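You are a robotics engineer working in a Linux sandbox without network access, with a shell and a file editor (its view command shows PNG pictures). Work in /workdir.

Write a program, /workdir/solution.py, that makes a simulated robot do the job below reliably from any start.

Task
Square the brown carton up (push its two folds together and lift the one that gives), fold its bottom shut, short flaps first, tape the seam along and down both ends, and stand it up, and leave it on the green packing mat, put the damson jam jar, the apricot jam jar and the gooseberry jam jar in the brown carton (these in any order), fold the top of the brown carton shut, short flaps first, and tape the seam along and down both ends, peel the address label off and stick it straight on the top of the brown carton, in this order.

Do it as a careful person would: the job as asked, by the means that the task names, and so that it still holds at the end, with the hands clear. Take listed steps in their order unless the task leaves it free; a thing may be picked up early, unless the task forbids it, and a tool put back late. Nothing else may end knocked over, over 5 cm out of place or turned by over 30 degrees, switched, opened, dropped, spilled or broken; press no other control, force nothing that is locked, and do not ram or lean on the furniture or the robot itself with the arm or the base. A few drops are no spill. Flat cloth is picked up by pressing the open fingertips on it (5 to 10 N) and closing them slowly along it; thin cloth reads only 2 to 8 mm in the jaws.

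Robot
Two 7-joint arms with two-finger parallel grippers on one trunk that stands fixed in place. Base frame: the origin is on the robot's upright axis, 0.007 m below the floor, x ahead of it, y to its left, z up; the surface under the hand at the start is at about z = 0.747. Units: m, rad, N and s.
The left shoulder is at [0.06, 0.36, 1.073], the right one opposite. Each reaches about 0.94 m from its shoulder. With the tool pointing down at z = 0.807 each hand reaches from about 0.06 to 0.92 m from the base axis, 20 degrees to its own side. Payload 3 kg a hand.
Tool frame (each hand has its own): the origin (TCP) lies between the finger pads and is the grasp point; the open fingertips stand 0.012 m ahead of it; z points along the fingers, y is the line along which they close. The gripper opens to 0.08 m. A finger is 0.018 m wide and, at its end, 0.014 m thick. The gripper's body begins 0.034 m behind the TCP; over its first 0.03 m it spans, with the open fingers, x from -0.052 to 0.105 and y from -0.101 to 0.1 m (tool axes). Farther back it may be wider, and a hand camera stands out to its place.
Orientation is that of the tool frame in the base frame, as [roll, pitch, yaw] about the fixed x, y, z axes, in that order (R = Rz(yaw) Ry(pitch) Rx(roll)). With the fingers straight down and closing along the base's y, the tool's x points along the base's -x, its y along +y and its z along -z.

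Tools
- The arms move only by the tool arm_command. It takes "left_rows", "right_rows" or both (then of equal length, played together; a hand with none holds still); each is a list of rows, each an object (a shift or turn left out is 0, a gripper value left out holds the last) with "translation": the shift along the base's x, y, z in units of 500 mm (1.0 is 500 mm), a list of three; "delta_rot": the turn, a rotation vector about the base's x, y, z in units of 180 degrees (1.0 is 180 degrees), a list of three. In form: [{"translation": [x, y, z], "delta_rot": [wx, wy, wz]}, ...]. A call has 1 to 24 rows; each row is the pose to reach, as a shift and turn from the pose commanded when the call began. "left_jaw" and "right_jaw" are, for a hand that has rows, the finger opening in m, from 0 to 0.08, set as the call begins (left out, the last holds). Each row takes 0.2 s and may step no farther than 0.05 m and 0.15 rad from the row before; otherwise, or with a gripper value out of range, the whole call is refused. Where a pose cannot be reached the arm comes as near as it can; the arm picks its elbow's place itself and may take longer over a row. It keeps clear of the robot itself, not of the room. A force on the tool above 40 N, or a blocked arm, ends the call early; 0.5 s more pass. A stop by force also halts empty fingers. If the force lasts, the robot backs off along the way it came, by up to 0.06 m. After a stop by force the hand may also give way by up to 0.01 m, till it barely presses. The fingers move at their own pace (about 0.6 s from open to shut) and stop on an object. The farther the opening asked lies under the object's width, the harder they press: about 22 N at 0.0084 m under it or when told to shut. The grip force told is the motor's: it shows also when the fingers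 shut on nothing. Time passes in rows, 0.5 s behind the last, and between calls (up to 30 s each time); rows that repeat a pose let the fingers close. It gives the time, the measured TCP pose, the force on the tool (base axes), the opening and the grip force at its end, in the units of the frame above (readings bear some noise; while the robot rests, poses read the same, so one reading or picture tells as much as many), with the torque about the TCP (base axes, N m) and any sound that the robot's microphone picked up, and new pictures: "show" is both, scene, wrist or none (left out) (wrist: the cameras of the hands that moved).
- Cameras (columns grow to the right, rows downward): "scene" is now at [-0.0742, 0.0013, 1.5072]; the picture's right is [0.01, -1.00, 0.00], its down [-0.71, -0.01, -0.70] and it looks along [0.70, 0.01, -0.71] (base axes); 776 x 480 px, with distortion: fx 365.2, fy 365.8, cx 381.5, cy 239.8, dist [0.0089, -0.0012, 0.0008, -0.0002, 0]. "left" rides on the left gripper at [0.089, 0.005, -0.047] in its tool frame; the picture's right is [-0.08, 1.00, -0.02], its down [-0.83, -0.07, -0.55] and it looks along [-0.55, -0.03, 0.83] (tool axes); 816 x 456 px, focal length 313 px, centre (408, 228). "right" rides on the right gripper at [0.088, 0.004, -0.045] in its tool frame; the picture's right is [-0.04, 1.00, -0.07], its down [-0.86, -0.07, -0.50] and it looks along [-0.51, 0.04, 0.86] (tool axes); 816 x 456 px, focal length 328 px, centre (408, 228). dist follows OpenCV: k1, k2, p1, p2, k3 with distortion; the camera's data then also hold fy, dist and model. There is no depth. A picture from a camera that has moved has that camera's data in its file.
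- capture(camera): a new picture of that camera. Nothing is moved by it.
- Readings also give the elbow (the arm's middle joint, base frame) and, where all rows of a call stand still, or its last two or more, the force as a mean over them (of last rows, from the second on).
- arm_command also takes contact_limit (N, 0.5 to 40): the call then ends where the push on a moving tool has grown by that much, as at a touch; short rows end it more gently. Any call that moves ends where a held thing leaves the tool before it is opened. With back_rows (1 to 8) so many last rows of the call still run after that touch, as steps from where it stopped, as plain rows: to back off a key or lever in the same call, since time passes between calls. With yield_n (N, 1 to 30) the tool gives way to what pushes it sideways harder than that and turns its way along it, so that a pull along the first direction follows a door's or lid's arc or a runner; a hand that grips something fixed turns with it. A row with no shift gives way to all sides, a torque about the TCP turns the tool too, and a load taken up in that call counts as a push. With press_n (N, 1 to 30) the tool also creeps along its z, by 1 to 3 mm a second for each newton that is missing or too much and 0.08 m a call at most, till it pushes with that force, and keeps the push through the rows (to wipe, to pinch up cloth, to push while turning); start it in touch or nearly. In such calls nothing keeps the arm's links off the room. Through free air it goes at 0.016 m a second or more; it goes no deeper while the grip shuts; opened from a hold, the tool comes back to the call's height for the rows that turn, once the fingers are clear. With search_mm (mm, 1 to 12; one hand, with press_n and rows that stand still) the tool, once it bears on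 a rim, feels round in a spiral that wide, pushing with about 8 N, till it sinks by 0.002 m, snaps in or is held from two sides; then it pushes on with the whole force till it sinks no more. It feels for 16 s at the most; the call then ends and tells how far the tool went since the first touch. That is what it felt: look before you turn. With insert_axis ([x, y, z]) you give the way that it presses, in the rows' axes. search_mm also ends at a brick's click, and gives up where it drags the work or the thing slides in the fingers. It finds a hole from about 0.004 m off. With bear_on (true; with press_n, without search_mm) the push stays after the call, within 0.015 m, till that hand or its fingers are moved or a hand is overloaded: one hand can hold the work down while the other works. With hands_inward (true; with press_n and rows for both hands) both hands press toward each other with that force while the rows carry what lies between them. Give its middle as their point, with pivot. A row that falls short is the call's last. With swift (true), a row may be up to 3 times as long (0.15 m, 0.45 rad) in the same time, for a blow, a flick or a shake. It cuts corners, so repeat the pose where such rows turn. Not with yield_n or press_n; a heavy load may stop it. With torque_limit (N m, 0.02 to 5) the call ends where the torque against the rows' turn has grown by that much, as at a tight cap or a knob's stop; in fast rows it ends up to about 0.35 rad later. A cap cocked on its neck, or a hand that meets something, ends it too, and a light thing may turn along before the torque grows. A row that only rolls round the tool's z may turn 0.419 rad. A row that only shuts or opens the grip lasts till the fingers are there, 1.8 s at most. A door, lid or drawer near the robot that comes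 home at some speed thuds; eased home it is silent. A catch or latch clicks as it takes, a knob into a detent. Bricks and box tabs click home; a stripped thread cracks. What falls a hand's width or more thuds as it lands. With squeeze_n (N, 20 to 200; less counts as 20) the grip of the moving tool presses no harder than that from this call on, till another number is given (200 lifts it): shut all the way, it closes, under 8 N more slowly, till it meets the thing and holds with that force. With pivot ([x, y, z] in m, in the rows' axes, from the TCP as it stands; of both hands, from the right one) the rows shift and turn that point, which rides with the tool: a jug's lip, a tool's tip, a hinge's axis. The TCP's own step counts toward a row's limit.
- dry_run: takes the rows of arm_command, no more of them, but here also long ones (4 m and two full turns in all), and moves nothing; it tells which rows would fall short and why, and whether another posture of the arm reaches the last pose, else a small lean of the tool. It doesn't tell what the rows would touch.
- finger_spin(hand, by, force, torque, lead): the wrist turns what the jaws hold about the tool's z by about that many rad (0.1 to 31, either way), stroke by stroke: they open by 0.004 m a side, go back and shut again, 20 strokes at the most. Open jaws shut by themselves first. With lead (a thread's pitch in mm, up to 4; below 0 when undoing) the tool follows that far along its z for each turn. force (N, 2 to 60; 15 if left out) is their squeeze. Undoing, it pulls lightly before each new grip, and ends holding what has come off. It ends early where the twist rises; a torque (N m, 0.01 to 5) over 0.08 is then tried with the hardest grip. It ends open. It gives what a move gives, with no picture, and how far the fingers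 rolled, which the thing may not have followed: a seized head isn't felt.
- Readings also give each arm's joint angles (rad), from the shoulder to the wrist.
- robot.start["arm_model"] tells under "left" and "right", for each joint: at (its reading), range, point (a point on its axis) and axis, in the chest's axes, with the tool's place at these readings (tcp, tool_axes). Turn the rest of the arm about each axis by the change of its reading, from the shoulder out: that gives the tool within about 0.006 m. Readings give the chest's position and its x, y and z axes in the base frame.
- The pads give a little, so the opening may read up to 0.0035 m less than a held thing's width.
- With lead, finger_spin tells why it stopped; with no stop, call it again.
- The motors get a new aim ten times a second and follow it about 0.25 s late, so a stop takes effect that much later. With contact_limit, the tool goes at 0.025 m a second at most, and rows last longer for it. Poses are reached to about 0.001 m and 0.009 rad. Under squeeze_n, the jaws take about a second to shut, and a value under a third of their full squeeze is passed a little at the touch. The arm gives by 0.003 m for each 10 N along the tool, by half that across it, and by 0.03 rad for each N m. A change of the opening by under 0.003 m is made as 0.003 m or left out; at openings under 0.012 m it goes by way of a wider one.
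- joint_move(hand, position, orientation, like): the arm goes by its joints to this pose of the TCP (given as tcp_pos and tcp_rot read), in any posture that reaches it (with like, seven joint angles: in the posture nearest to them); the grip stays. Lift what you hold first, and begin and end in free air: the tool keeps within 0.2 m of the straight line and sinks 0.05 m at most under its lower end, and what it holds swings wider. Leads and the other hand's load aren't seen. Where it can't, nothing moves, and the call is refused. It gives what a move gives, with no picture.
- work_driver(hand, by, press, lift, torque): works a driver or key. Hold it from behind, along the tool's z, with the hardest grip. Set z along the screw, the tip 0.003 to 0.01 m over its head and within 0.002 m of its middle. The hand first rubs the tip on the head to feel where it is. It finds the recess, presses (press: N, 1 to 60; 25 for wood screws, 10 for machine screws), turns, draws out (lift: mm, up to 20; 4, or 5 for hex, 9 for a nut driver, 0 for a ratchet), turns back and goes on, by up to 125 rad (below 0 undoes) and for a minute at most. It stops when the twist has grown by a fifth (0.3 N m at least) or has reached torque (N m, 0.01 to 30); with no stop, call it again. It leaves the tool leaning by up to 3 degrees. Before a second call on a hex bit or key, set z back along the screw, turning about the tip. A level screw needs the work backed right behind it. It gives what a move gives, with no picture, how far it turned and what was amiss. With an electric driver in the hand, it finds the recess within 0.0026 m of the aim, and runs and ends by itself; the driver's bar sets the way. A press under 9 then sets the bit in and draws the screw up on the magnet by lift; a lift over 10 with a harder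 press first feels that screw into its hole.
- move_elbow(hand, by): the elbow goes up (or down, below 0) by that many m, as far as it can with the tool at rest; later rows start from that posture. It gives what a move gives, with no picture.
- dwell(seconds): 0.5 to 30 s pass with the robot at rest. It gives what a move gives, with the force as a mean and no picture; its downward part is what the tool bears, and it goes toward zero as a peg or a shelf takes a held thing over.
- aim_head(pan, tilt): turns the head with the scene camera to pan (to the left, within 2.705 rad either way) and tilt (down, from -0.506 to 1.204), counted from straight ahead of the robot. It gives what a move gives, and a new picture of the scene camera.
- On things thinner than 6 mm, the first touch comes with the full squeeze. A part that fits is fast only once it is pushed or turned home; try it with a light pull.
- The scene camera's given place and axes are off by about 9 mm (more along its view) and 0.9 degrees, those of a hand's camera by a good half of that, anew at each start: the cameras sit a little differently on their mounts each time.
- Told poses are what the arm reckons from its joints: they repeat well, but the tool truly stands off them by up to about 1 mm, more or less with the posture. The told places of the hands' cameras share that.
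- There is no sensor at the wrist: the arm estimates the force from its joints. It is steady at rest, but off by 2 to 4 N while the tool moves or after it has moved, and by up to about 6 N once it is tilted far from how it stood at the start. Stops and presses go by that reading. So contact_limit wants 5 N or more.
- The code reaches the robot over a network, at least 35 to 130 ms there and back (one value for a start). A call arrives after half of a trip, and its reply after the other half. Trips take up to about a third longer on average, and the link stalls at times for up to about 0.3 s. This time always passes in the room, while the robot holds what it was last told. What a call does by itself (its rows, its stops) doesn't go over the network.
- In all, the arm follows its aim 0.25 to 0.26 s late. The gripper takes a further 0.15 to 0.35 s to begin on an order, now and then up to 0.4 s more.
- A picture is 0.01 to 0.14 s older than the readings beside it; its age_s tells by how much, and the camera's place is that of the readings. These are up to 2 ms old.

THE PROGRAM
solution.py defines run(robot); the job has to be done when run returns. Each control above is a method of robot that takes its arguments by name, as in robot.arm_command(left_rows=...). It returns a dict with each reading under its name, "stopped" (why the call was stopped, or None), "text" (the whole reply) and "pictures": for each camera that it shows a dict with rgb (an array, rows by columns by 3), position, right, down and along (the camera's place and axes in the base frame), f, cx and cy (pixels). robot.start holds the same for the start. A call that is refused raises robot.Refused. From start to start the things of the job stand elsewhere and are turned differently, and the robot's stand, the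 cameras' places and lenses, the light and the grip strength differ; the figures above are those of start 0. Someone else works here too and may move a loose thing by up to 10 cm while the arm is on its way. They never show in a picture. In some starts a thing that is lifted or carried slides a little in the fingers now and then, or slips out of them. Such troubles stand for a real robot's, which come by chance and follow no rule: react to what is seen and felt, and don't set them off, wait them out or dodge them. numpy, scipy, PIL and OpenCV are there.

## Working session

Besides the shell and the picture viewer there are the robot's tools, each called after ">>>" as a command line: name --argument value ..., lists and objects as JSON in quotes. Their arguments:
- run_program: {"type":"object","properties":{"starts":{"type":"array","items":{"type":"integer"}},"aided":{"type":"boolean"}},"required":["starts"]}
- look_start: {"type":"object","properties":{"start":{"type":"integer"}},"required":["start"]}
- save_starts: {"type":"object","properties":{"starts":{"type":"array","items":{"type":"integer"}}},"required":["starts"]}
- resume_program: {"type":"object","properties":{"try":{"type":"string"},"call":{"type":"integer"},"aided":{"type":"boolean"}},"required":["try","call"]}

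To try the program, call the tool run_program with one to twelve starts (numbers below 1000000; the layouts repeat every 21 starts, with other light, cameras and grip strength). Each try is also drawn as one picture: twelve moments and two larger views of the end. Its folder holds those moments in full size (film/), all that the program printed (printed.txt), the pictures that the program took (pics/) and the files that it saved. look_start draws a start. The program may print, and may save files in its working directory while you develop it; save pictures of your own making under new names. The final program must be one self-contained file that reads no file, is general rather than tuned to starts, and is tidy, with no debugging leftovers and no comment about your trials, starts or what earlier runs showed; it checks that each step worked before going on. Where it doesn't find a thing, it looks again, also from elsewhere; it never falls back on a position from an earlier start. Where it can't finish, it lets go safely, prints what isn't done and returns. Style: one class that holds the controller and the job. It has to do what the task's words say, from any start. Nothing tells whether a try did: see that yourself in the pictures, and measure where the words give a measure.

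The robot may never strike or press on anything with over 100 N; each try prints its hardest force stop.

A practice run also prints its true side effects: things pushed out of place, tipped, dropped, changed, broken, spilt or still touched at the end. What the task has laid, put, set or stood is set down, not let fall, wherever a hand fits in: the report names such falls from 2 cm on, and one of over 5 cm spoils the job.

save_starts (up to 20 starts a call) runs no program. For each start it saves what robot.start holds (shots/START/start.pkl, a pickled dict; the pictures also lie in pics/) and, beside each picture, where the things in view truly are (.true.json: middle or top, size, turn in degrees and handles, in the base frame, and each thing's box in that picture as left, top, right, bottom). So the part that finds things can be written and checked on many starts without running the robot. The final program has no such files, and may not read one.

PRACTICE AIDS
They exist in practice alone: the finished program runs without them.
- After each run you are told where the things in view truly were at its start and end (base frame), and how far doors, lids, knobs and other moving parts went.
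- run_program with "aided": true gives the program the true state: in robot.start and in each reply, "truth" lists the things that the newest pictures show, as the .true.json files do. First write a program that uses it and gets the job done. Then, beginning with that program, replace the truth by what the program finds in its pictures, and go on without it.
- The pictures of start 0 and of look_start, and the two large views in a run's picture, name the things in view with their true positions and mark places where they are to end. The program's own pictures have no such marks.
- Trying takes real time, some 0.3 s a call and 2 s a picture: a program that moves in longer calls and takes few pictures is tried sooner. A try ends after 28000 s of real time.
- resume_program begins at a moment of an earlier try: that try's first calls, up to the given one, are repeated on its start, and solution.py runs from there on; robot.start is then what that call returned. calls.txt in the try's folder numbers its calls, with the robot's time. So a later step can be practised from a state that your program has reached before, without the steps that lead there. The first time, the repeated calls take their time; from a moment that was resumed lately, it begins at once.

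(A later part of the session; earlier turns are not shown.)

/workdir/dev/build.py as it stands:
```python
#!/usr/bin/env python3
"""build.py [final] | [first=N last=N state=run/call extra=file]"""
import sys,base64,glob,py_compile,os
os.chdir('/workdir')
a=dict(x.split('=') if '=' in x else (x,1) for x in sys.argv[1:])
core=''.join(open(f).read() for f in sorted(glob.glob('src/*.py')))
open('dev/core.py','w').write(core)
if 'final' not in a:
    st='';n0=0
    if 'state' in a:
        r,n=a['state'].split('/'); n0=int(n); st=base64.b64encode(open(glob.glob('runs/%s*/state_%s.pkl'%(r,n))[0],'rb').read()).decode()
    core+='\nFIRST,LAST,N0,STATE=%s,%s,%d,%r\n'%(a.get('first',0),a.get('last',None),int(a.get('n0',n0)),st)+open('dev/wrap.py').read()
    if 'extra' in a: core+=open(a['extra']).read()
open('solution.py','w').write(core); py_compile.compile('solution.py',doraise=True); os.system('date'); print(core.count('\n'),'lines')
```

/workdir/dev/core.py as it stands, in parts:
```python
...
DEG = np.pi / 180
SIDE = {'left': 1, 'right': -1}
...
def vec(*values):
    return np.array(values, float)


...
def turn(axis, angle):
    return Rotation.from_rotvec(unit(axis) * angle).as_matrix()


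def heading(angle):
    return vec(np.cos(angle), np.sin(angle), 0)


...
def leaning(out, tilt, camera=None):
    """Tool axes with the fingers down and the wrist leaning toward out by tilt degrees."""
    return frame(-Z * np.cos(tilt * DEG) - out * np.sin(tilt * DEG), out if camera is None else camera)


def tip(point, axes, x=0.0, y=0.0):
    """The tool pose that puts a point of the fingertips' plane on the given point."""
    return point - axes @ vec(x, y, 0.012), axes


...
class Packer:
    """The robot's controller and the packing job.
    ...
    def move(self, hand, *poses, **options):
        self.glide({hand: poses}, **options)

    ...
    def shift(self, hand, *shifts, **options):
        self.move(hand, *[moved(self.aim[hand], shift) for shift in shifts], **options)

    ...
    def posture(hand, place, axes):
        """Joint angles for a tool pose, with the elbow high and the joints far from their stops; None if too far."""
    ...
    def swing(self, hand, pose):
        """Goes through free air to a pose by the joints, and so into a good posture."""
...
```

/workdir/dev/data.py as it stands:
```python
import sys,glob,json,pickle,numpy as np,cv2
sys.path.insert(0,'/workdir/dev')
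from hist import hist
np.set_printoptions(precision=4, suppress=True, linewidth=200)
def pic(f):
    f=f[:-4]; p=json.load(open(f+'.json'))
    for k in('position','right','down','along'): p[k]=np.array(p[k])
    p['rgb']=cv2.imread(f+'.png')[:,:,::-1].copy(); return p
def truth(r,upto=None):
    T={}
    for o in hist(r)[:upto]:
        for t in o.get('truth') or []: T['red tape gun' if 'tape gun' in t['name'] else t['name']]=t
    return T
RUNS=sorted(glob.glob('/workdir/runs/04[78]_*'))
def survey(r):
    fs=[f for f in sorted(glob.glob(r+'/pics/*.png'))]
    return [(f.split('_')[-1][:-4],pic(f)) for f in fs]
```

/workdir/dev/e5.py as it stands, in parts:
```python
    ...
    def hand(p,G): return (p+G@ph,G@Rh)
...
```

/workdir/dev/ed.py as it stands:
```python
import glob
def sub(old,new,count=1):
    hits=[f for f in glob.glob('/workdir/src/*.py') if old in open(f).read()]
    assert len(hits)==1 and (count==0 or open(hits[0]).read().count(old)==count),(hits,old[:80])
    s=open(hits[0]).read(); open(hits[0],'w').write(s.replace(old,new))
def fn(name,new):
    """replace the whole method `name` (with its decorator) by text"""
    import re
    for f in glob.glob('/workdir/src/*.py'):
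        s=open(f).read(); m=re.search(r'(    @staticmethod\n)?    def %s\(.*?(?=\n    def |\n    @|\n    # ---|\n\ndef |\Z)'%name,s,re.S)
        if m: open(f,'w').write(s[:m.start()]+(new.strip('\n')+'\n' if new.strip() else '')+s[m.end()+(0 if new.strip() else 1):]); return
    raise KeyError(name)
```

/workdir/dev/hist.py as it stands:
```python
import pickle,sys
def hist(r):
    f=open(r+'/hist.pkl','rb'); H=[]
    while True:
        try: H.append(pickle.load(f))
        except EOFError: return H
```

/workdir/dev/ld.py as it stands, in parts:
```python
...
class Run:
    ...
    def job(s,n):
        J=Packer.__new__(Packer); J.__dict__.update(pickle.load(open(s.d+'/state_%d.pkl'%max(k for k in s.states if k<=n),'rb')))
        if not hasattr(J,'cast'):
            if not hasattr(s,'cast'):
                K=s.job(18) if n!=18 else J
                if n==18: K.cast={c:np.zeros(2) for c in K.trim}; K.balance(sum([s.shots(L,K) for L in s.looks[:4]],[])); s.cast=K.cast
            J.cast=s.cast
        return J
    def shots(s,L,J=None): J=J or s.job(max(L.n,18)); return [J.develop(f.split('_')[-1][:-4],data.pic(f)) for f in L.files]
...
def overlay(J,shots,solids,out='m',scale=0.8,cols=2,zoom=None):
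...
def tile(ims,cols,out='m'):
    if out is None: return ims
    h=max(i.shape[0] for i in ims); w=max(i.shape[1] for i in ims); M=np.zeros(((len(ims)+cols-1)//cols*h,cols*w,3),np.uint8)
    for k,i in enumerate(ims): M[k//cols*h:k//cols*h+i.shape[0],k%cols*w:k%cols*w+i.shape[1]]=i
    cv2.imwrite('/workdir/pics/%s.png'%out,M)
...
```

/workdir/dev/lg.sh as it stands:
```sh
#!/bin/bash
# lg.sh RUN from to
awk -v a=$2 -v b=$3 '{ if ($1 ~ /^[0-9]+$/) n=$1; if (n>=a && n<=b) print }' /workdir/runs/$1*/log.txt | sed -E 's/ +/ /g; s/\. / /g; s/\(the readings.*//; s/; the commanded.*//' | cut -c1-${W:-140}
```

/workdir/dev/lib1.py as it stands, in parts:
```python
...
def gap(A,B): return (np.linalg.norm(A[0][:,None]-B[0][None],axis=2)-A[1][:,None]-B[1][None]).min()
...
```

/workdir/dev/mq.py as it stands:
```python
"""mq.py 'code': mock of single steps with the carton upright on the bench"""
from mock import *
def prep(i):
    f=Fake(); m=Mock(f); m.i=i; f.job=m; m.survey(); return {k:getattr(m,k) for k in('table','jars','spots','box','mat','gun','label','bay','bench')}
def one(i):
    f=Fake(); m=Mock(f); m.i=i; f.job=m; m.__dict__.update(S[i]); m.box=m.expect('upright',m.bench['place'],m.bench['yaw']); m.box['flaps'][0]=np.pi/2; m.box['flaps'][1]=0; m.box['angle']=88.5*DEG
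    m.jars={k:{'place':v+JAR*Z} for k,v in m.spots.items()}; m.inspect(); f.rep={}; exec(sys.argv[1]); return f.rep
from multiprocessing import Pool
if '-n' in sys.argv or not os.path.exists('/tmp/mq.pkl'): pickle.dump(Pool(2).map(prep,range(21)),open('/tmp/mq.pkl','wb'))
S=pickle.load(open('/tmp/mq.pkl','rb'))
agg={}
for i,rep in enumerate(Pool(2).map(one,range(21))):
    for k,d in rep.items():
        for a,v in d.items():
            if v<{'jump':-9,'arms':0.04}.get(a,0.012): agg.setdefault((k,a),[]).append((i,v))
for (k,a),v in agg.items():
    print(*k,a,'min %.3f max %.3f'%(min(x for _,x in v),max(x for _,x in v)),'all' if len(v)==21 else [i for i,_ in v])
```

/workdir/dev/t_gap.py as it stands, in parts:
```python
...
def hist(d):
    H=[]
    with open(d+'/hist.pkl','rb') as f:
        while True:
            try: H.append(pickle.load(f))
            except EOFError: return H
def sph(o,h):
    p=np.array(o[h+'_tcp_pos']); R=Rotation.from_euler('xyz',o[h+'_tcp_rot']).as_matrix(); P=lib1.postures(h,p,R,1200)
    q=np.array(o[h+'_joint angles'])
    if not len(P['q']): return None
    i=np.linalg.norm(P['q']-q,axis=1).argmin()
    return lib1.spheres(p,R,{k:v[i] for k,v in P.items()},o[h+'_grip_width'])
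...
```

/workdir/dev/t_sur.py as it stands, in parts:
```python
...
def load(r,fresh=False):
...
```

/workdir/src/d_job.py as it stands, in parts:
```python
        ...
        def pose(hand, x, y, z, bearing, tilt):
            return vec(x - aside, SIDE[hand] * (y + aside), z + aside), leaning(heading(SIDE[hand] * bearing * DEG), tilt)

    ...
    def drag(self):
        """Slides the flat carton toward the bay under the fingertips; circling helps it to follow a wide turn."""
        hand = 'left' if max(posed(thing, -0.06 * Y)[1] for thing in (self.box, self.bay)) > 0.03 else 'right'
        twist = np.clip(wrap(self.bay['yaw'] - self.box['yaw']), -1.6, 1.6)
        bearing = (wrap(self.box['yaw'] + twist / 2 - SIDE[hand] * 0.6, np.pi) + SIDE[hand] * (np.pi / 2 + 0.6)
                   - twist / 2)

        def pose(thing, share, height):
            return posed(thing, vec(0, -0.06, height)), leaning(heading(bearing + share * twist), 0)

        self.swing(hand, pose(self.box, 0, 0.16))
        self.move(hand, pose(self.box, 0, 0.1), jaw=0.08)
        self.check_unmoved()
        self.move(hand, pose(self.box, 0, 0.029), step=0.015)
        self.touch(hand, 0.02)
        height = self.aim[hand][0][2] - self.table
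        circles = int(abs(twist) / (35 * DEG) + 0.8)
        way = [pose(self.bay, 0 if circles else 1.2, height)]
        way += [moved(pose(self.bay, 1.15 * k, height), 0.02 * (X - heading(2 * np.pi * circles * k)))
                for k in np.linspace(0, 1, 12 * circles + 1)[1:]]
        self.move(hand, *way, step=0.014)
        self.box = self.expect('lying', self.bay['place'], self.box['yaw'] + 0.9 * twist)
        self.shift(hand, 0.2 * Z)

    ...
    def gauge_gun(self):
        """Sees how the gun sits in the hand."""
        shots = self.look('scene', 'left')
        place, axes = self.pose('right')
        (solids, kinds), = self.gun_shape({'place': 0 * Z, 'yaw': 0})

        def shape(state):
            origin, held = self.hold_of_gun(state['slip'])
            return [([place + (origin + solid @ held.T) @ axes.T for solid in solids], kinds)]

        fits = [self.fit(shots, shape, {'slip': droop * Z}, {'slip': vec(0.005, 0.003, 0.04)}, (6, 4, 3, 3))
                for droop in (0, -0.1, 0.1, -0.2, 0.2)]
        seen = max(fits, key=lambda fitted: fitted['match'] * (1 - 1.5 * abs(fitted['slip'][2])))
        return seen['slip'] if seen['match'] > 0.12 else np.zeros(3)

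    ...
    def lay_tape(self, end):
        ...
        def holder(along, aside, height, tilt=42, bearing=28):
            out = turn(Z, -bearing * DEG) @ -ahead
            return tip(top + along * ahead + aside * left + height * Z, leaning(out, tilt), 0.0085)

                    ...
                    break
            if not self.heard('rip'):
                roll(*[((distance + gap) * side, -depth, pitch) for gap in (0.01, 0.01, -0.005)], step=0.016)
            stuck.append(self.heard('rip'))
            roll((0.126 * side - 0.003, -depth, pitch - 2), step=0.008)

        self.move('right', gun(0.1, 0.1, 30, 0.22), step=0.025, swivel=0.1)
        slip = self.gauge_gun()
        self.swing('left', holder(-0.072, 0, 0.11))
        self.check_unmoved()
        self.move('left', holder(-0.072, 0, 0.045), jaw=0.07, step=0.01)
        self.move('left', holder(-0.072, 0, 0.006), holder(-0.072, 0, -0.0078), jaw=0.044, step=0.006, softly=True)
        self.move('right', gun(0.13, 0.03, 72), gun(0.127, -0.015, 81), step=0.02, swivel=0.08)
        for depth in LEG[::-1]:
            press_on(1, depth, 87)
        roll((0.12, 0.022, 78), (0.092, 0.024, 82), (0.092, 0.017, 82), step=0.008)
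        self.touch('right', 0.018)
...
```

```bash
cd /workdir/dev && export OMP_NUM_THREADS=1 && python3 mq.py 'm.box["flaps"][1]=vec(-60,0,-60,90)*DEG; m.flare_near_flap()'; ./lg.sh 068_start104 436 526 | grep -v "wait<look" | cut -c1-140
```

```text
flare_near_flap:1230 l carton min 0.004 max 0.004 all
flare_near_flap:1230 l arms min 0.040 max 0.040 [12]
flare_near_flap:1231 r arms min 0.040 max 0.040 [12]
436 t731 swing<hover:260 R[ 0.621 -0.312 0.935] F[ 2 0 -1] w0.0797 
437 t732 hover<home_in:1077 R[ 0.635 -0.322 0.875] F[-1 0 -1] w0.0797 
 homed tape gun [ 0.736 -0.353 0.746] -32.5 0.57 []
441 t735 take_gun<act:1081 R[ 0.654 -0.334 0.805] F[ 1 -1 0] w0.0499 
442 t737 take_gun<act:1082 R[ 0.662 -0.338 0.775] F[ 2 -1 1] w0.0499 
443 t739 grip<grasp:204 R[ 0.662 -0.339 0.775] F[ 1 -1 1] w0.0220 
444 t740 take_gun<act:1084 R[ 0.661 -0.339 0.794] F[ 0 -1 -5] w0.0220 
445 t743 take_gun<act:1085 R[ 0.623 -0.314 0.925] F[-1 -1 -6] w0.0220 
446 t747 lay_tape<lay_tape:1153 R[ 0.625 -0.251 1.064] F[-2 1 -9] w0.0220 
 slip [ 0 -0.001 -0.102]
450 t751 swing<lay_tape:260 L[ 0.62 -0.025 0.97 ] F[ 0 -2 -1] w0.0800 
453 t754 lay_tape<lay_tape:1157 L[ 0.621 -0.026 0.905] F[ 1 -3 0] w0.0701 
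454 t758 lay_tape<lay_tape:1158 L[ 0.621 -0.027 0.86 ] F[-2 0 14] w0.0434 
455 t762 lay_tape<lay_tape:1159 R[ 0.824 -0.057 1.012] F[-1 2 -6] w0.0220 
456 t764 roll<press_on:1138 R[ 0.834 -0.059 0.978] F[-2 -1 -7] w0.0220 
457 t764 roll<press_on:1138 R[ 0.83 -0.058 0.978] F[-1 0 -8] w0.0220 
458 t765 roll<press_on:1138 R[ 0.829 -0.059 0.979] F[ 1 0 -7] w0.0220 
459 t766 roll<press_on:1138 R[ 0.826 -0.058 0.979] F[ 4 1 -9] w0.0220 
460 t767 roll<press_on:1138 R[ 0.823 -0.058 0.979] F[ 5 1 -6] w0.0223 
461 t768 roll<press_on:1138 R[ 0.82 -0.058 0.979] F[ 4 2 -8] w0.0223 
462 t769 roll<press_on:1138 R[ 0.815 -0.057 0.979] F[ 6 -1 -4] w0.0229 
463 t770 roll<press_on:1138 R[ 0.832 -0.06 0.979] F[-3 2 -6] w0.0220 
464 t771 roll<press_on:1138 R[ 0.834 -0.059 0.994] F[ 0 1 -6] w0.0220 
465 t772 roll<press_on:1138 R[ 0.83 -0.058 0.994] F[ 0 0 -7] w0.0220 
466 t773 roll<press_on:1138 R[ 0.828 -0.059 0.995] F[ 2 1 -7] w0.0220 
467 t774 roll<press_on:1138 R[ 0.826 -0.059 0.996] F[ 3 2 -7] w0.0220 
468 t774 roll<press_on:1138 R[ 0.823 -0.058 0.995] F[ 4 1 -6] w0.0223 
469 t775 roll<press_on:1138 R[ 0.82 -0.058 0.995] F[ 4 0 -7] w0.0223 
470 t776 roll<press_on:1138 R[ 0.815 -0.057 0.995] F[ 4 0 -6] w0.0229 
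471 t778 roll<press_on:1138 R[ 0.832 -0.06 0.995] F[-2 1 -8] w0.0220 
472 t779 roll<press_on:1138 R[ 0.834 -0.06 1.012] F[-2 0 -7] w0.0220 
473 t780 roll<press_on:1138 R[ 0.83 -0.059 1.011] F[ 0 0 -7] w0.0220 
474 t781 roll<press_on:1138 R[ 0.828 -0.059 1.012] F[ 2 0 -6] w0.0220 
475 t781 roll<press_on:1138 R[ 0.826 -0.059 1.013] F[ 2 0 -8] w0.0220 
476 t782 roll<press_on:1138 R[ 0.823 -0.059 1.012] F[ 4 0 -7] w0.0223 ~ heard: rip 
477 t783 roll<press_on:1138 R[ 0.832 -0.06 1.012] F[-2 0 -8] w0.0220 
478 t786 roll<lay_tape:1138 R[ 0.791 -0.054 1.043] F[ 0 0 -9] w0.0220 
479 t786 touch<lay_tape:218 R[ 0.792 -0.053 1.042] F[ 1 0 -7] w0.0220 
480 t787 touch<lay_tape:218 R[ 0.792 -0.053 1.042] F[ 1 0 -3] w0.0220 
481 t788 touch<lay_tape:218 R[ 0.792 -0.053 1.042] F[1 0 0] w0.0220 
482 t793 roll<lay_tape:1138 R[ 0.699 -0.04 1.042] F[1 0 1] w0.0220 ~ heard: snap 
483 t794 roll<lay_tape:1138 R[ 0.692 -0.038 1.042] F[0 0 1] w0.0220 
484 t798 lay_tape<lay_tape:1167 L[0.744 0.032 0.89 ] F[-2 0 -1] w0.0800 
485 t801 lay_tape<lay_tape:1169 L[0.742 0.018 0.86 ] F[-5 2 15] w0.0800 
486 t806 roll<lay_tape:1138 R[ 0.603 -0.025 1.041] F[3 1 2] w0.0220 
487 t808 roll<lay_tape:1138 R[ 0.572 -0.02 1.04 ] F[ 1 -1 1] w0.0220 
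488 t814 roll<lay_tape:1138 R[0.425 0.002 0.982] F[-2 2 -6] w0.0220 
489 t816 roll<press_on:1138 R[ 0.435 -0 0.959] F[-2 2 -7] w0.0220 
490 t817 roll<press_on:1138 R[ 0.442 -0.001 0.959] F[-3 2 -6] w0.0220 
491 t818 roll<press_on:1138 R[ 0.444 -0.001 0.959] F[-7 0 -5] w0.0220 
492 t819 roll<press_on:1138 R[ 0.447 -0.001 0.959] F[-9 0 -3] w0.0223 
493 t820 roll<press_on:1138 R[ 0.45 -0.001 0.958] F[-8 2 -6] w0.0226 
494 t820 roll<press_on:1138 R[ 0.452 -0.002 0.959] F[-9 2 -5] w0.0229 
495 t822 roll<press_on:1138 R[ 0.458 -0.002 0.959] F[-9 2 -5] w0.0239 
496 t823 roll<press_on:1138 R[0.425 0.002 0.954] F[-1 0 -7] w0.0236 
497 t825 roll<press_on:1138 R[0.435 0 0.941] F[-1 1 -9] w0.0236 
498 t826 roll<press_on:1138 R[ 0.443 -0.001 0.941] F[-3 -2 -7] w0.0236 
499 t827 roll<press_on:1138 R[ 0.446 -0.001 0.941] F[-2 0 -6] w0.0236 
500 t828 roll<press_on:1138 R[ 0.449 -0.002 0.942] F[-2 1 -6] w0.0236 
501 t828 roll<press_on:1138 R[ 0.452 -0.002 0.942] F[-2 0 -7] w0.0236 
502 t829 roll<press_on:1138 R[ 0.455 -0.002 0.941] F[-3 0 -6] w0.0236 
503 t830 roll<press_on:1138 R[ 0.458 -0.002 0.942] F[-7 2 -6] w0.0239 
504 t832 roll<press_on:1138 R[0.425 0.003 0.936] F[ 1 0 -8] w0.0239 
505 t833 roll<press_on:1138 R[0.436 0.001 0.926] F[-1 0 -8] w0.0239 
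506 t834 roll<press_on:1138 R[ 0.443 -0.001 0.925] F[-2 1 -5] w0.0239 
507 t835 roll<press_on:1138 R[ 0.446 -0.001 0.925] F[-3 1 -5] w0.0239 
508 t836 roll<press_on:1138 R[ 0.449 -0.002 0.926] F[-3 1 -6] w0.0239 
509 t837 roll<press_on:1138 R[ 0.453 -0.002 0.926] F[-2 0 -6] w0.0239 
510 t838 roll<press_on:1138 R[ 0.455 -0.002 0.925] F[-3 0 -6] w0.0239 
511 t839 roll<press_on:1138 R[ 0.459 -0.003 0.925] F[-4 1 -6] w0.0239 
512 t840 roll<press_on:1138 R[0.425 0.003 0.921] F[ 0 0 -8] w0.0239 
513 t846 roll<lay_tape:1138 R[ 0.423 -0.2 1.047] F[-2 0 -7] w0.0239 
514 t848 lay_tape<lay_tape:1175 L[0.71 0.083 0.992] F[-1 0 0] w0.0800 
 cover ends False
515 t852 return_gun<act:1114 R[ 0.623 -0.313 0.925] F[-1 -1 -4] w0.0226 
516 t854 return_gun<act:1115 R[ 0.662 -0.338 0.805] F[ 2 0 -4] w0.0220 
517 t856 return_gun<act:1116 R[ 0.661 -0.338 0.776] F[ 0 0 -2] w0.0220 
518 t858 grip<return_gun:204 R[ 0.662 -0.338 0.775] F[ 1 -1 0] w0.0499 
519 t860 return_gun<act:1118 R[ 0.619 -0.311 0.945] F[ 1 0 -1] w0.0499 
520 t862 swing<stand_by:260 L[0.674 0.203 1.085] F[-1 -1 -1] w0.0800 
521 t866 swing<stand_by:260 R[ 0.672 -0.277 1.086] F[ 0 0 -3] w0.0499 
522 t867 inspect<inspect:699 L[0.673 0.203 1.085] F[-1 -1 -1] w0.0800 R[ 0.672 -0.277 1.086] F[ 0 0 -3] w0.0800 
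526 == inspect upright [ 0.693 -0.037 0.796] yaw -8.4 ang 88.5 [89 90 88 90 90 90 90 90.] match 0.60
```

```bash
cd /workdir/dev && export OMP_NUM_THREADS=1 && for d in ../runs/06[4-8]_*; do grep -hE "slip|cover ends" $d/log.txt | tr -d '\n' | sed -E 's/ +/ /g; s/cover ends//g' | sed "s|^|$(basename $d)|"; echo; done; cat t_gauge.py; cat ld.py
```

```text
064_start71 slip [-0.001 0.001 -0.003]  True slip [-0.001 0.001 -0.003]  True
064_start74 slip [ 0.002 -0.001 -0.002]  False slip [ 0.001 -0.001 -0.002]  True slip [ 0.001 -0.001 0. ]  True
064_start75 slip [0.001 0. 0.002]  False slip [ 0.001 0. -0. ]  True slip [-0.001 -0. -0.002]  True
064_start76 slip [-0.001 0.001 -0.003]  True slip [-0. 0.001 -0.001]  True
064_start77 slip [-0. -0.002 -0.001]  True slip [ 0. -0.001 0.004]  True
064_start78 slip [ 0.001 -0. -0.009]  True slip [ 0.001 -0. -0.006]  True
064_start79 slip [ 0.001 -0. -0.001]  True slip [ 0.001 -0. -0.006]  True
064_start80 slip [-0.001 0. -0.004]  True slip [ 0. 0. -0.004]  False slip [-0.001 0. -0.004]  False slip [-0.001 0.001 -0. ]  True
064_start81 slip [ 0.002 -0.001 0.002]  False slip [ 0.002 -0. -0.003]  False slip [ 0.002 -0.001 0.001]  True slip [ 0.002 -0.003 -0.067]  False slip [-0.004 -0.001 0.003]  True
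064_start82 slip [ 0.002 -0. 0.001]  True slip [ 0.001 -0. -0.001]  False slip [ 0.001 -0.001 0.004]  True
064_start83 slip [0.001 0. 0.003]  True slip [0. 0. 0.]  True


067_start84 slip [ 0.001 -0.001 0.018]  True slip [ 0.001 -0.001 0.009]  True
067_start85 slip [ 0. 0. -0.002]  True slip [-0. -0.001 -0.001]  True
067_start86 slip [-0.001 0. -0.002]  True slip [-0. 0.001 0.002]  True
067_start87 slip [ 0.002 -0.001 -0. ]  True slip [ 0.001 0. -0.003]  True
067_start88 slip [ 0.001 -0.002 0.002]  True slip [-0.001 -0.002 0.001]  True
067_start89 slip [ 0.002 -0.001 -0.004]  True slip [ 0.003 -0.001 -0.004]  True
067_start90 slip [-0.001 0. -0.001]  True slip [0. 0. 0.003]  True
067_start91 slip [ 0.001 -0. -0. ]  True slip [ 0.001 -0. 0.004]  True
067_start92 slip [-0.001 -0. 0.001]  True slip [0. 0.001 0.002]  True
067_start93 slip [-0.001 0. -0.002]  True slip [0.001 0.001 0.003]  True
067_start94 slip [ 0.001 0.001 -0.008]  True slip [-0.002 0. -0.007]  True
067_start95 slip [ 0.002 -0. 0.002]  True slip [ 0. -0. 0.009]  True
068_start100 slip [ 0. 0.001 -0.004]  True slip [-0.001 0.001 -0.008]  True
068_start101 slip [-0. 0. 0.002]  True
068_start102 slip [ 0.002 -0. 0.008]  True slip [ 0. -0. -0.002]  True
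068_start103 slip [0.001 0. 0.004]  True slip [0. 0. 0.005]  True
068_start104 slip [ 0.002 -0.002 0.005]  True slip [ 0. -0.001 -0.102]  False slip [ 0.001 -0.001 -0.005]  True
068_start106 slip [-0.002 0.001 -0.001]  True
068_start112 slip [ 0.001 -0. -0.002]  True slip [ 0. 0. -0.01]  True
068_start68 slip [ 0. 0.001 -0.004]  True slip [-0.003 0. -0.001]  True
068_start96 slip [ 0.001 0. -0.005]  True
068_start97 slip [-0. -0. 0.003]  True
068_start98 slip [ 0.001 -0.001 0.001]  True
068_start99 slip [ 0. 0.001 -0.003]  True
from ld import *
for g in sys.argv[1:]:
  for d in sorted(glob.glob('/workdir/runs/'+g)):
    R=Run(d)
    for L in [L for L in R.looks if L.who=='gauge_gun']:
        J=R.job(L.n); sh=R.shots(L,J); J.reply=L.reply; J.look=lambda *a:sh; P,A=J.pose('right'); out=[]; f=J.fit; M=[]
        def fit(*a): o=f(*a); M.append(o['match']); return o
        J.fit=fit
        for dx,a in((0,0),(0,-0.12),(0.008,0.06)):
            J.pose=lambda h:(P+dx*A[:,0],A@turn(Y,a)); out.append((J.gauge_gun()*(1000,1000,100)).round().astype(int))
        print(R.name[-2:],L.n,*out,np.round(M[:5],2))
"""from ld import *: R=Run('049_start8'); R.looks = [(n, who, files, truth)], R.job(n) = Packer with the state before call n, R.shots(look), R.true(look,box)"""
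import sys,os,glob,pickle,time,numpy as np,cv2
sys.path.insert(0,'/workdir/dev')
import data
from hist import hist
exec(''.join(open(f).read() for f in sorted(glob.glob('/workdir/src/*.py'))))
_w=open('/workdir/dev/wrap.py').read(); exec(_w[_w.index('def _pivots'):_w.index('class Tap')])
np.set_printoptions(precision=3,suppress=True,linewidth=200)
class Run:
    def __init__(s,r):
        s.d=r if r.startswith('/') else '/workdir/runs/'+r; s.name=os.path.basename(s.d); s.H=hist(s.d); s.looks=[]
        fs=iter(sorted([f for f in glob.glob(s.d+'/pics/*.png') if '/000_' not in f],key=lambda f:int(os.path.basename(f).split('_')[0]))[-sum(o['call']=='capture' for o in s.H):]); new=True; last=None
        for o in s.H:
            if o['call']!='capture': new=True; last=o; continue
            if new: s.looks.append(SimpleNamespace(who=o['who'].split(':')[0].split('<')[-1],files=[],T={},reply=last)); new=False
            L=s.looks[-1]; L.n=o['n']; L.files.append(next(fs)); L.T.update({t['name']:t for t in o.get('truth') or []})
        s.states=sorted(int(f.split('_')[-1][:-4]) for f in glob.glob(s.d+'/state_*.pkl'))
    def look(s,n): return [L for L in s.looks if L.n>=n][0]
    def job(s,n):
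        J=Packer.__new__(Packer); J.__dict__.update(pickle.load(open(s.d+'/state_%d.pkl'%max(k for k in s.states if k<=n),'rb')))
        if not hasattr(J,'cast'):
            if not hasattr(s,'cast'):
                K=s.job(18) if n!=18 else J
                if n==18: K.cast={c:np.zeros(2) for c in K.trim}; K.balance(sum([s.shots(L,K) for L in s.looks[:4]],[])); s.cast=K.cast
            J.cast=s.cast
        return J
    def shots(s,L,J=None): J=J or s.job(max(L.n,18)); return [J.develop(f.split('_')[-1][:-4],data.pic(f)) for f in L.files]
    def true(s,L,J):
        T=L.T; th=np.pi/2; A=[];B=[]
        for n,f in(('left',lambda a:a),('right',lambda a:a),('back',lambda a:180-a)):
            if 'brown carton %s wall'%n in T: th=f(T['brown carton %s wall'%n]['now'])*DEG
        for k,(p,ax) in _pivots(th).items():
            t=T.get('brown carton '+k+' flap')
            if t:
                for e in(-0.05,0.05): A.append(p+e*ax); B.append(vec(*t['pivot'])+e*vec(*t['axis']))
        if len(A)<6: return None
        A=np.array(A);B=np.array(B); R=Rotation.align_vectors(B-B.mean(0),A-A.mean(0))[0].as_matrix(); o=B.mean(0)-R@A.mean(0)
        st=max(STANCES,key=lambda k:(R@STANCES[k][0].T)[2,2]+0.01*(k==J.box['stance']))
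        c=o+R@(vec(0,-0.0736,0) if st=='lying' else vec(-0.07*np.cos(th),0.07*np.sin(th)-0.07,0))
        fl=[[T.get('brown carton %s %s flap'%(w,e),{}).get('now',np.nan) for w in('front','left','back','right')] for e in('bottom','top')]
        return dict(stance=st,place=c,yaw=Rotation.from_matrix(R@STANCES[st][0].T).as_euler('xyz')[2],angle=th,flaps=np.array(fl)*DEG)
def overlay(J,shots,solids,out='m',scale=0.8,cols=2,zoom=None):
    ims=[]
    for sh in shots:
        im=cv2.resize(np.uint8(sh.rgb[...,::-1].clip(0,255)),None,fx=2,fy=2,interpolation=cv2.INTER_CUBIC)
        for S in solids:
            cv2.polylines(im,[cv2.convexHull(np.int32((J.project(sh,S)+.25)*2))],True,(255,0,255),1)
        if zoom is not None:
            c=J.project(sh,zoom[0])*2; im=cv2.getRectSubPix(im,(2*zoom[1],2*zoom[2]),tuple(map(float,c)))
        ims.append(cv2.resize(im,None,fx=scale/2,fy=scale/2,interpolation=cv2.INTER_AREA))
    return tile(ims,cols,out)
def tile(ims,cols,out='m'):
    if out is None: return ims
    h=max(i.shape[0] for i in ims); w=max(i.shape[1] for i in ims); M=np.zeros(((len(ims)+cols-1)//cols*h,cols*w,3),np.uint8)
    for k,i in enumerate(ims): M[k//cols*h:k//cols*h+i.shape[0],k%cols*w:k%cols*w+i.shape[1]]=i
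    cv2.imwrite('/workdir/pics/%s.png'%out,M)
Packer.parked=set()
```

```bash
cd /workdir/dev && export OMP_NUM_THREADS=1 && cat > _a.py <<'E'
from ld import *
ims=[]
for r,n in(('068_start104',447),('064_start81',None),('068_start104',530)):
    R=Run(r); Ls=[L for L in R.looks if L.who=='gauge_gun']; L=[L for L in Ls if L.n>=n][0] if n else Ls[3]
    J=R.job(L.n); sh=R.shots(L,J); J.reply=L.reply; J.look=lambda *a:sh; f=J.fit; M=[]
    def fit(*a): o=f(*a); M.append((o['match'],o['slip'],a[1])); return o
    J.fit=fit; o=J.gauge_gun(); print(r,L.n,o,[('%.2f'%m,s) for m,s,_ in M])
    sol=M[0][2]({'slip':np.zeros(3)})[0][0]
    ims+=overlay(J,sh,sol,out=None,scale=1.6,zoom=(np.vstack(sol).mean(0),300,220))
tile(ims,2)
E
python3 _a.py
```

```text
068_start104 449 [ 0.    -0.001 -0.102] [('0.24', array([ 0.   , -0.001, -0.018])), ('0.33', array([ 0.   , -0.001, -0.102])), ('0.27', array([0.   , 0.   , 0.095])), ('0.29', array([-0.   , -0.004, -0.152])), ('0.20', array([-0.001,  0.001,  0.193]))]
064_start81 600 [ 0.002 -0.003 -0.067] [('0.11', array([-0.002, -0.   ,  0.012])), ('0.14', array([ 0.002, -0.003, -0.067])), ('0.10', array([-0.003,  0.   ,  0.089])), ('0.11', array([ 0.002,  0.002, -0.25 ])), ('0.09', array([-0.004,  0.001,  0.197]))]
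068_start104 540 [ 0.001 -0.001 -0.005] [('0.35', array([ 0.001, -0.001, -0.005])), ('0.35', array([ 0.   , -0.   , -0.106])), ('0.27', array([-0.   ,  0.   ,  0.094])), ('0.34', array([ 0.   , -0.004, -0.155])), ('0.20', array([-0.001,  0.001,  0.193]))]
```

View /workdir/pics/m.png

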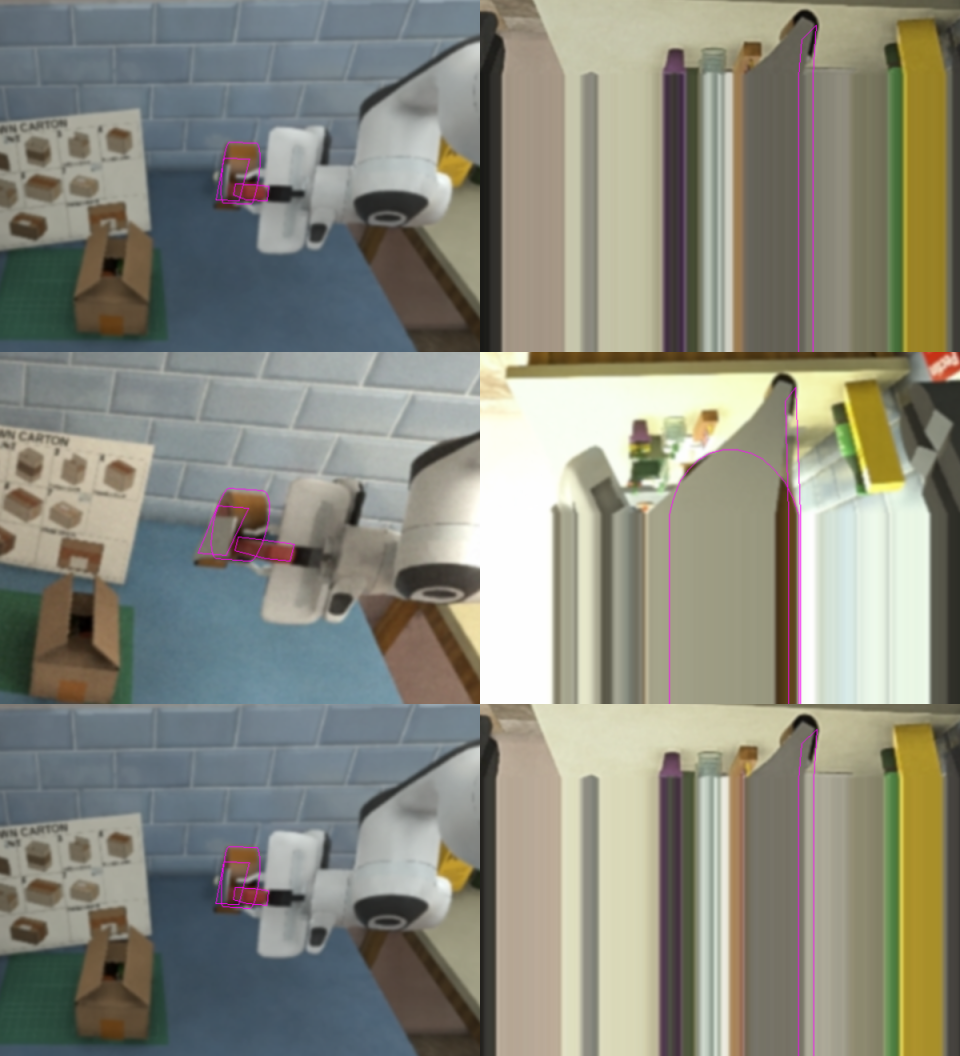

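```bash
cd /workdir/dev && export OMP_NUM_THREADS=1 && cat > _e.py <<'E'
from ed import *
sub('''        """Sees how the gun sits in the hand."""
''','''        """Sees from the side how far the gun has slid in the hand, if by more than the pictures' noise."""
        self.move('left', (self.aim['left'][0], leaning(Y, 50)))
''')
sub("return seen['slip'] if seen['match'] > 0.12 else np.zeros(3)","return seen['slip'] * (seen['match'] > 0.2 and (abs(seen['slip']) > (0.007, 0.007, 0.06)).any())")
sub('''        self.swing(hand, pose(self.box, 0, 0.16))
''','''        self.shift('right' if hand == 'left' else 'left', -0.15 * SIDE[hand] * Y)
        self.swing(hand, pose(self.box, 0, 0.16))
''')
E
python3 _e.py; python3 mq.py 'm.jars={}; m.box["flaps"][1]=vec(47,88,47,88)*DEG; m.tape(TOP)' | grep -v carton; python3 - <<'E'
import pickle,numpy as np
for i,s in enumerate(pickle.load(open('/tmp/mq.pkl','rb'))): print(i,s['bench']['place'][:2].round(3),round(np.degrees(s['bench']['yaw'])),round(np.degrees(s['mat']['yaw'])),end=' | ')
E
python3 - <<'E'
import sys; sys.argv=['x']
exec(open('/workdir/dev/t_gap.py').read())
for r in('068_start104','068_start68','068_start112'):
  for o in hist('/workdir/runs/'+r):
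    if o['who'].startswith('roll<lay_tape') and o['left_wrist_force'][2]>5:
        A,B=sph(o,'left'),sph(o,'right'); g=lib1.gap(A,B)
        if g<0.07: print(r,o['n'],'%.3f'%g,np.array(o['left_joint angles']),np.array(o['left_elbow']))
E
```

```text
lay_tape:1167 r arms min 0.009 max 0.009 [5]
lay_tape:1169 l arms min 0.018 max 0.018 [5]
0 [ 0.683 -0.062] -2 -5 | 1 [ 0.728 -0.105] -4 -7 | 2 [ 0.73  -0.101] -5 -5 | 3 [ 0.682 -0.061] -2 -3 | 4 [ 0.71  -0.078] -4 0 | 5 [ 0.695 -0.014] -5 1 | 6 [ 0.697 -0.07 ] -3 -1 | 7 [ 0.737 -0.065] -7 -1 | 8 [ 0.674 -0.061] -2 -5 | 9 [ 0.687 -0.1  ] -2 -4 | 10 [ 0.701 -0.184] -3 -7 | 11 [ 0.702 -0.075] -3 -3 | 12 [ 0.716 -0.142] -2 -5 | 13 [ 0.737 -0.091] -6 7 | 14 [ 0.723 -0.063] -6 6 | 15 [ 0.726 -0.105] -4 -5 | 16 [ 0.701 -0.06 ] -3 6 | 17 [ 0.692 -0.097] -2 -5 | 18 [ 0.706 -0.085] -3 -6 | 19 [0.719 0.007] -8 1 | 20 [ 0.697 -0.046] -4 -4 | 068_start68 478 0.018 [ 0.93  0.66 -0.27  1.81  2.29  0.07 -2.11] [0.23 0.17 1.27]
068_start68 479 0.013 [ 0.93  0.66 -0.27  1.81  2.29  0.07 -2.11] [0.23 0.17 1.27]
068_start68 482 0.057 [ 0.38  0.87 -0.07  1.38  0.85  0.94 -1.89] [0.34 0.26 1.21]
068_start112 529 0.060 [ 0.12  1.46  0.85  0.48 -0.24  1.28 -1.52] [0.37 0.26 1.05]
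068_start112 530 0.068 [ 0.12  1.46  0.85  0.48 -0.24  1.28 -1.52] [0.37 0.26 1.05]
```

```bash
cd /workdir/dev && export OMP_NUM_THREADS=1 && cat > _a.py <<'E'
from ld import *
S=pickle.load(open('/tmp/mq.pkl','rb'))
for i in(0,4,5,7,16,19,20):
    s=S[i]; b=s['bench']
    for name,top,yaw in(('top',b['place']+0.1*Z,b['yaw']),('bot',vec(min(b['place'][0],.665)+.01,b['place'][1],s['table']+.169),2*DEG)):
      out=[]
      for tilt,bear,h in((42,28,.11),(42,28,0),(38,28,.11),(30,28,.11)):
        ah=heading(yaw); o=turn(Z,-bear*DEG)@-ah
        q=Packer.posture('left',*tip(top-0.072*ah+h*Z,leaning(o,tilt),0.0085)); out.append(np.round(q,2)[[0,2,4,5]])
      print(i,name,*out)
E
python3 _a.py
```

```text
0 top [ 0.96 -0.31  0.01 -0.11] [ 1.13 -0.37  2.07 -0.03] [ 0.92 -0.27 -0.01  0.  ] [ 0.84 -0.2  -0.    0.22]
0 bot [ 1.3  -0.66 -0.01  0.06] [ 0.89 -0.38 -1.28 -0.07] [ 1.24 -0.59 -0.    0.16] [ 1.08 -0.43 -0.01  0.38]
4 top [ 0.84 -0.2  -0.01 -0.07] [ 0.11  0.5  -1.86  0.22] [ 0.81 -0.18  0.    0.04] [ 0.75 -0.11 -0.02  0.26]
4 bot [ 1.3  -0.64 -0.01  0.07] [ 0.95 -0.41 -1.14 -0.07] [ 1.24 -0.58 -0.01  0.17] [ 1.08 -0.41 -0.01  0.39]
5 top [ 0.83 -0.1   1.31 -0.07] [ 0.99 -0.32  2.24  0.06] [ 0.56  0.02 -0.01 -0.06] [ 0.55  0.02 -0.01  0.16]
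5 bot [ 1.22 -0.62 -0.01 -0.02] [ 1.19 -0.44  1.84 -0.06] [ 1.17 -0.57  0.    0.09] [ 1.03 -0.43  0.01  0.31]
7 top [ 0.57  0.03  0.   -0.05] [ 0.77 -0.03  1.66 -0.07] [0.58 0.03 0.   0.06] [0.59 0.01 0.01 0.28]
7 bot [ 1.3  -0.65 -0.01  0.06] [ 0.92 -0.41 -1.24 -0.08] [ 1.24 -0.59  0.    0.16] [ 1.09 -0.43 -0.    0.38]
16 top [ 0.83 -0.2   0.   -0.12] [ 1.05 -0.32  2.05 -0.02] [ 0.8  -0.17 -0.01 -0.01] [ 0.76 -0.13  0.    0.21]
16 bot [ 1.28 -0.63 -0.01  0.03] [ 0.93 -0.43 -1.38 -0.1 ] [ 1.21 -0.56 -0.    0.14] [ 1.06 -0.41 -0.01  0.35]
19 top [ 0.25  0.28 -0.01 -0.13] [ 0.82 -0.2   2.07  0.08] [ 0.28  0.25  0.01 -0.02] [ 0.35  0.18 -0.    0.2 ]
19 bot [ 1.24 -0.66 -0.   -0.01] [ 1.13 -0.4   1.89 -0.07] [ 1.17 -0.59 -0.01  0.1 ] [ 1.02 -0.44 -0.    0.32]
20 top [ 0.77 -0.16 -0.01 -0.12] [ 1.04 -0.32  2.09  0.  ] [ 0.76 -0.14  0.01 -0.01] [ 0.71 -0.1  -0.    0.21]
20 bot [ 1.28 -0.65 -0.01  0.03] [ 1.08 -0.44  0.01 -0.2 ] [ 1.22 -0.59 -0.    0.14] [ 1.07 -0.43 -0.    0.35]
```

```bash
cd /workdir/dev && export OMP_NUM_THREADS=1 && cat > _e.py <<'E'
from ed import *
sub("self.swing('left', holder(-0.072, 0, 0.11))","self.swing('left', holder(-0.072, 0, 0.11, 37))")
E
python3 _e.py; LIM=0.022 python3 mock.py -q | grep -E "arms|REACH" | cut -c1-170;  python3 mock.py -q | grep -vE "arms|REACH|jump" | cut -c1-170
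```

```text
crease_bottom_long_flaps:1011 l arms min 0.013 all
crease_bottom_long_flaps:1011 r arms min 0.013 all
crease_bottom_long_flaps:1014 l arms min 0.013 all
crease_bottom_long_flaps:1014 r arms min 0.013 all
crease_top:1285 l arms min 0.010 all
crease_top:1283 r arms min 0.011 all
crease_top:1290 r arms min 0.018 [0, 1, 2, 3, 4, 5, 6, 7, 9, 11, 12, 13, 14, 15, 16, 17, 18, 20]
crease_top:1290 l arms min 0.021 [1, 2, 4, 6, 7, 9, 11, 12, 13, 14, 15, 16, 17, 18]
lay_label:1336 r arms min 0.016 [5, 18, 19]
lay_label:1337 r arms min 0.018 [5, 18, 19]
```

```bash
cd /workdir/dev && ./build.py
```

```text
1505 lines
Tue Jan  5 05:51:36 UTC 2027
```

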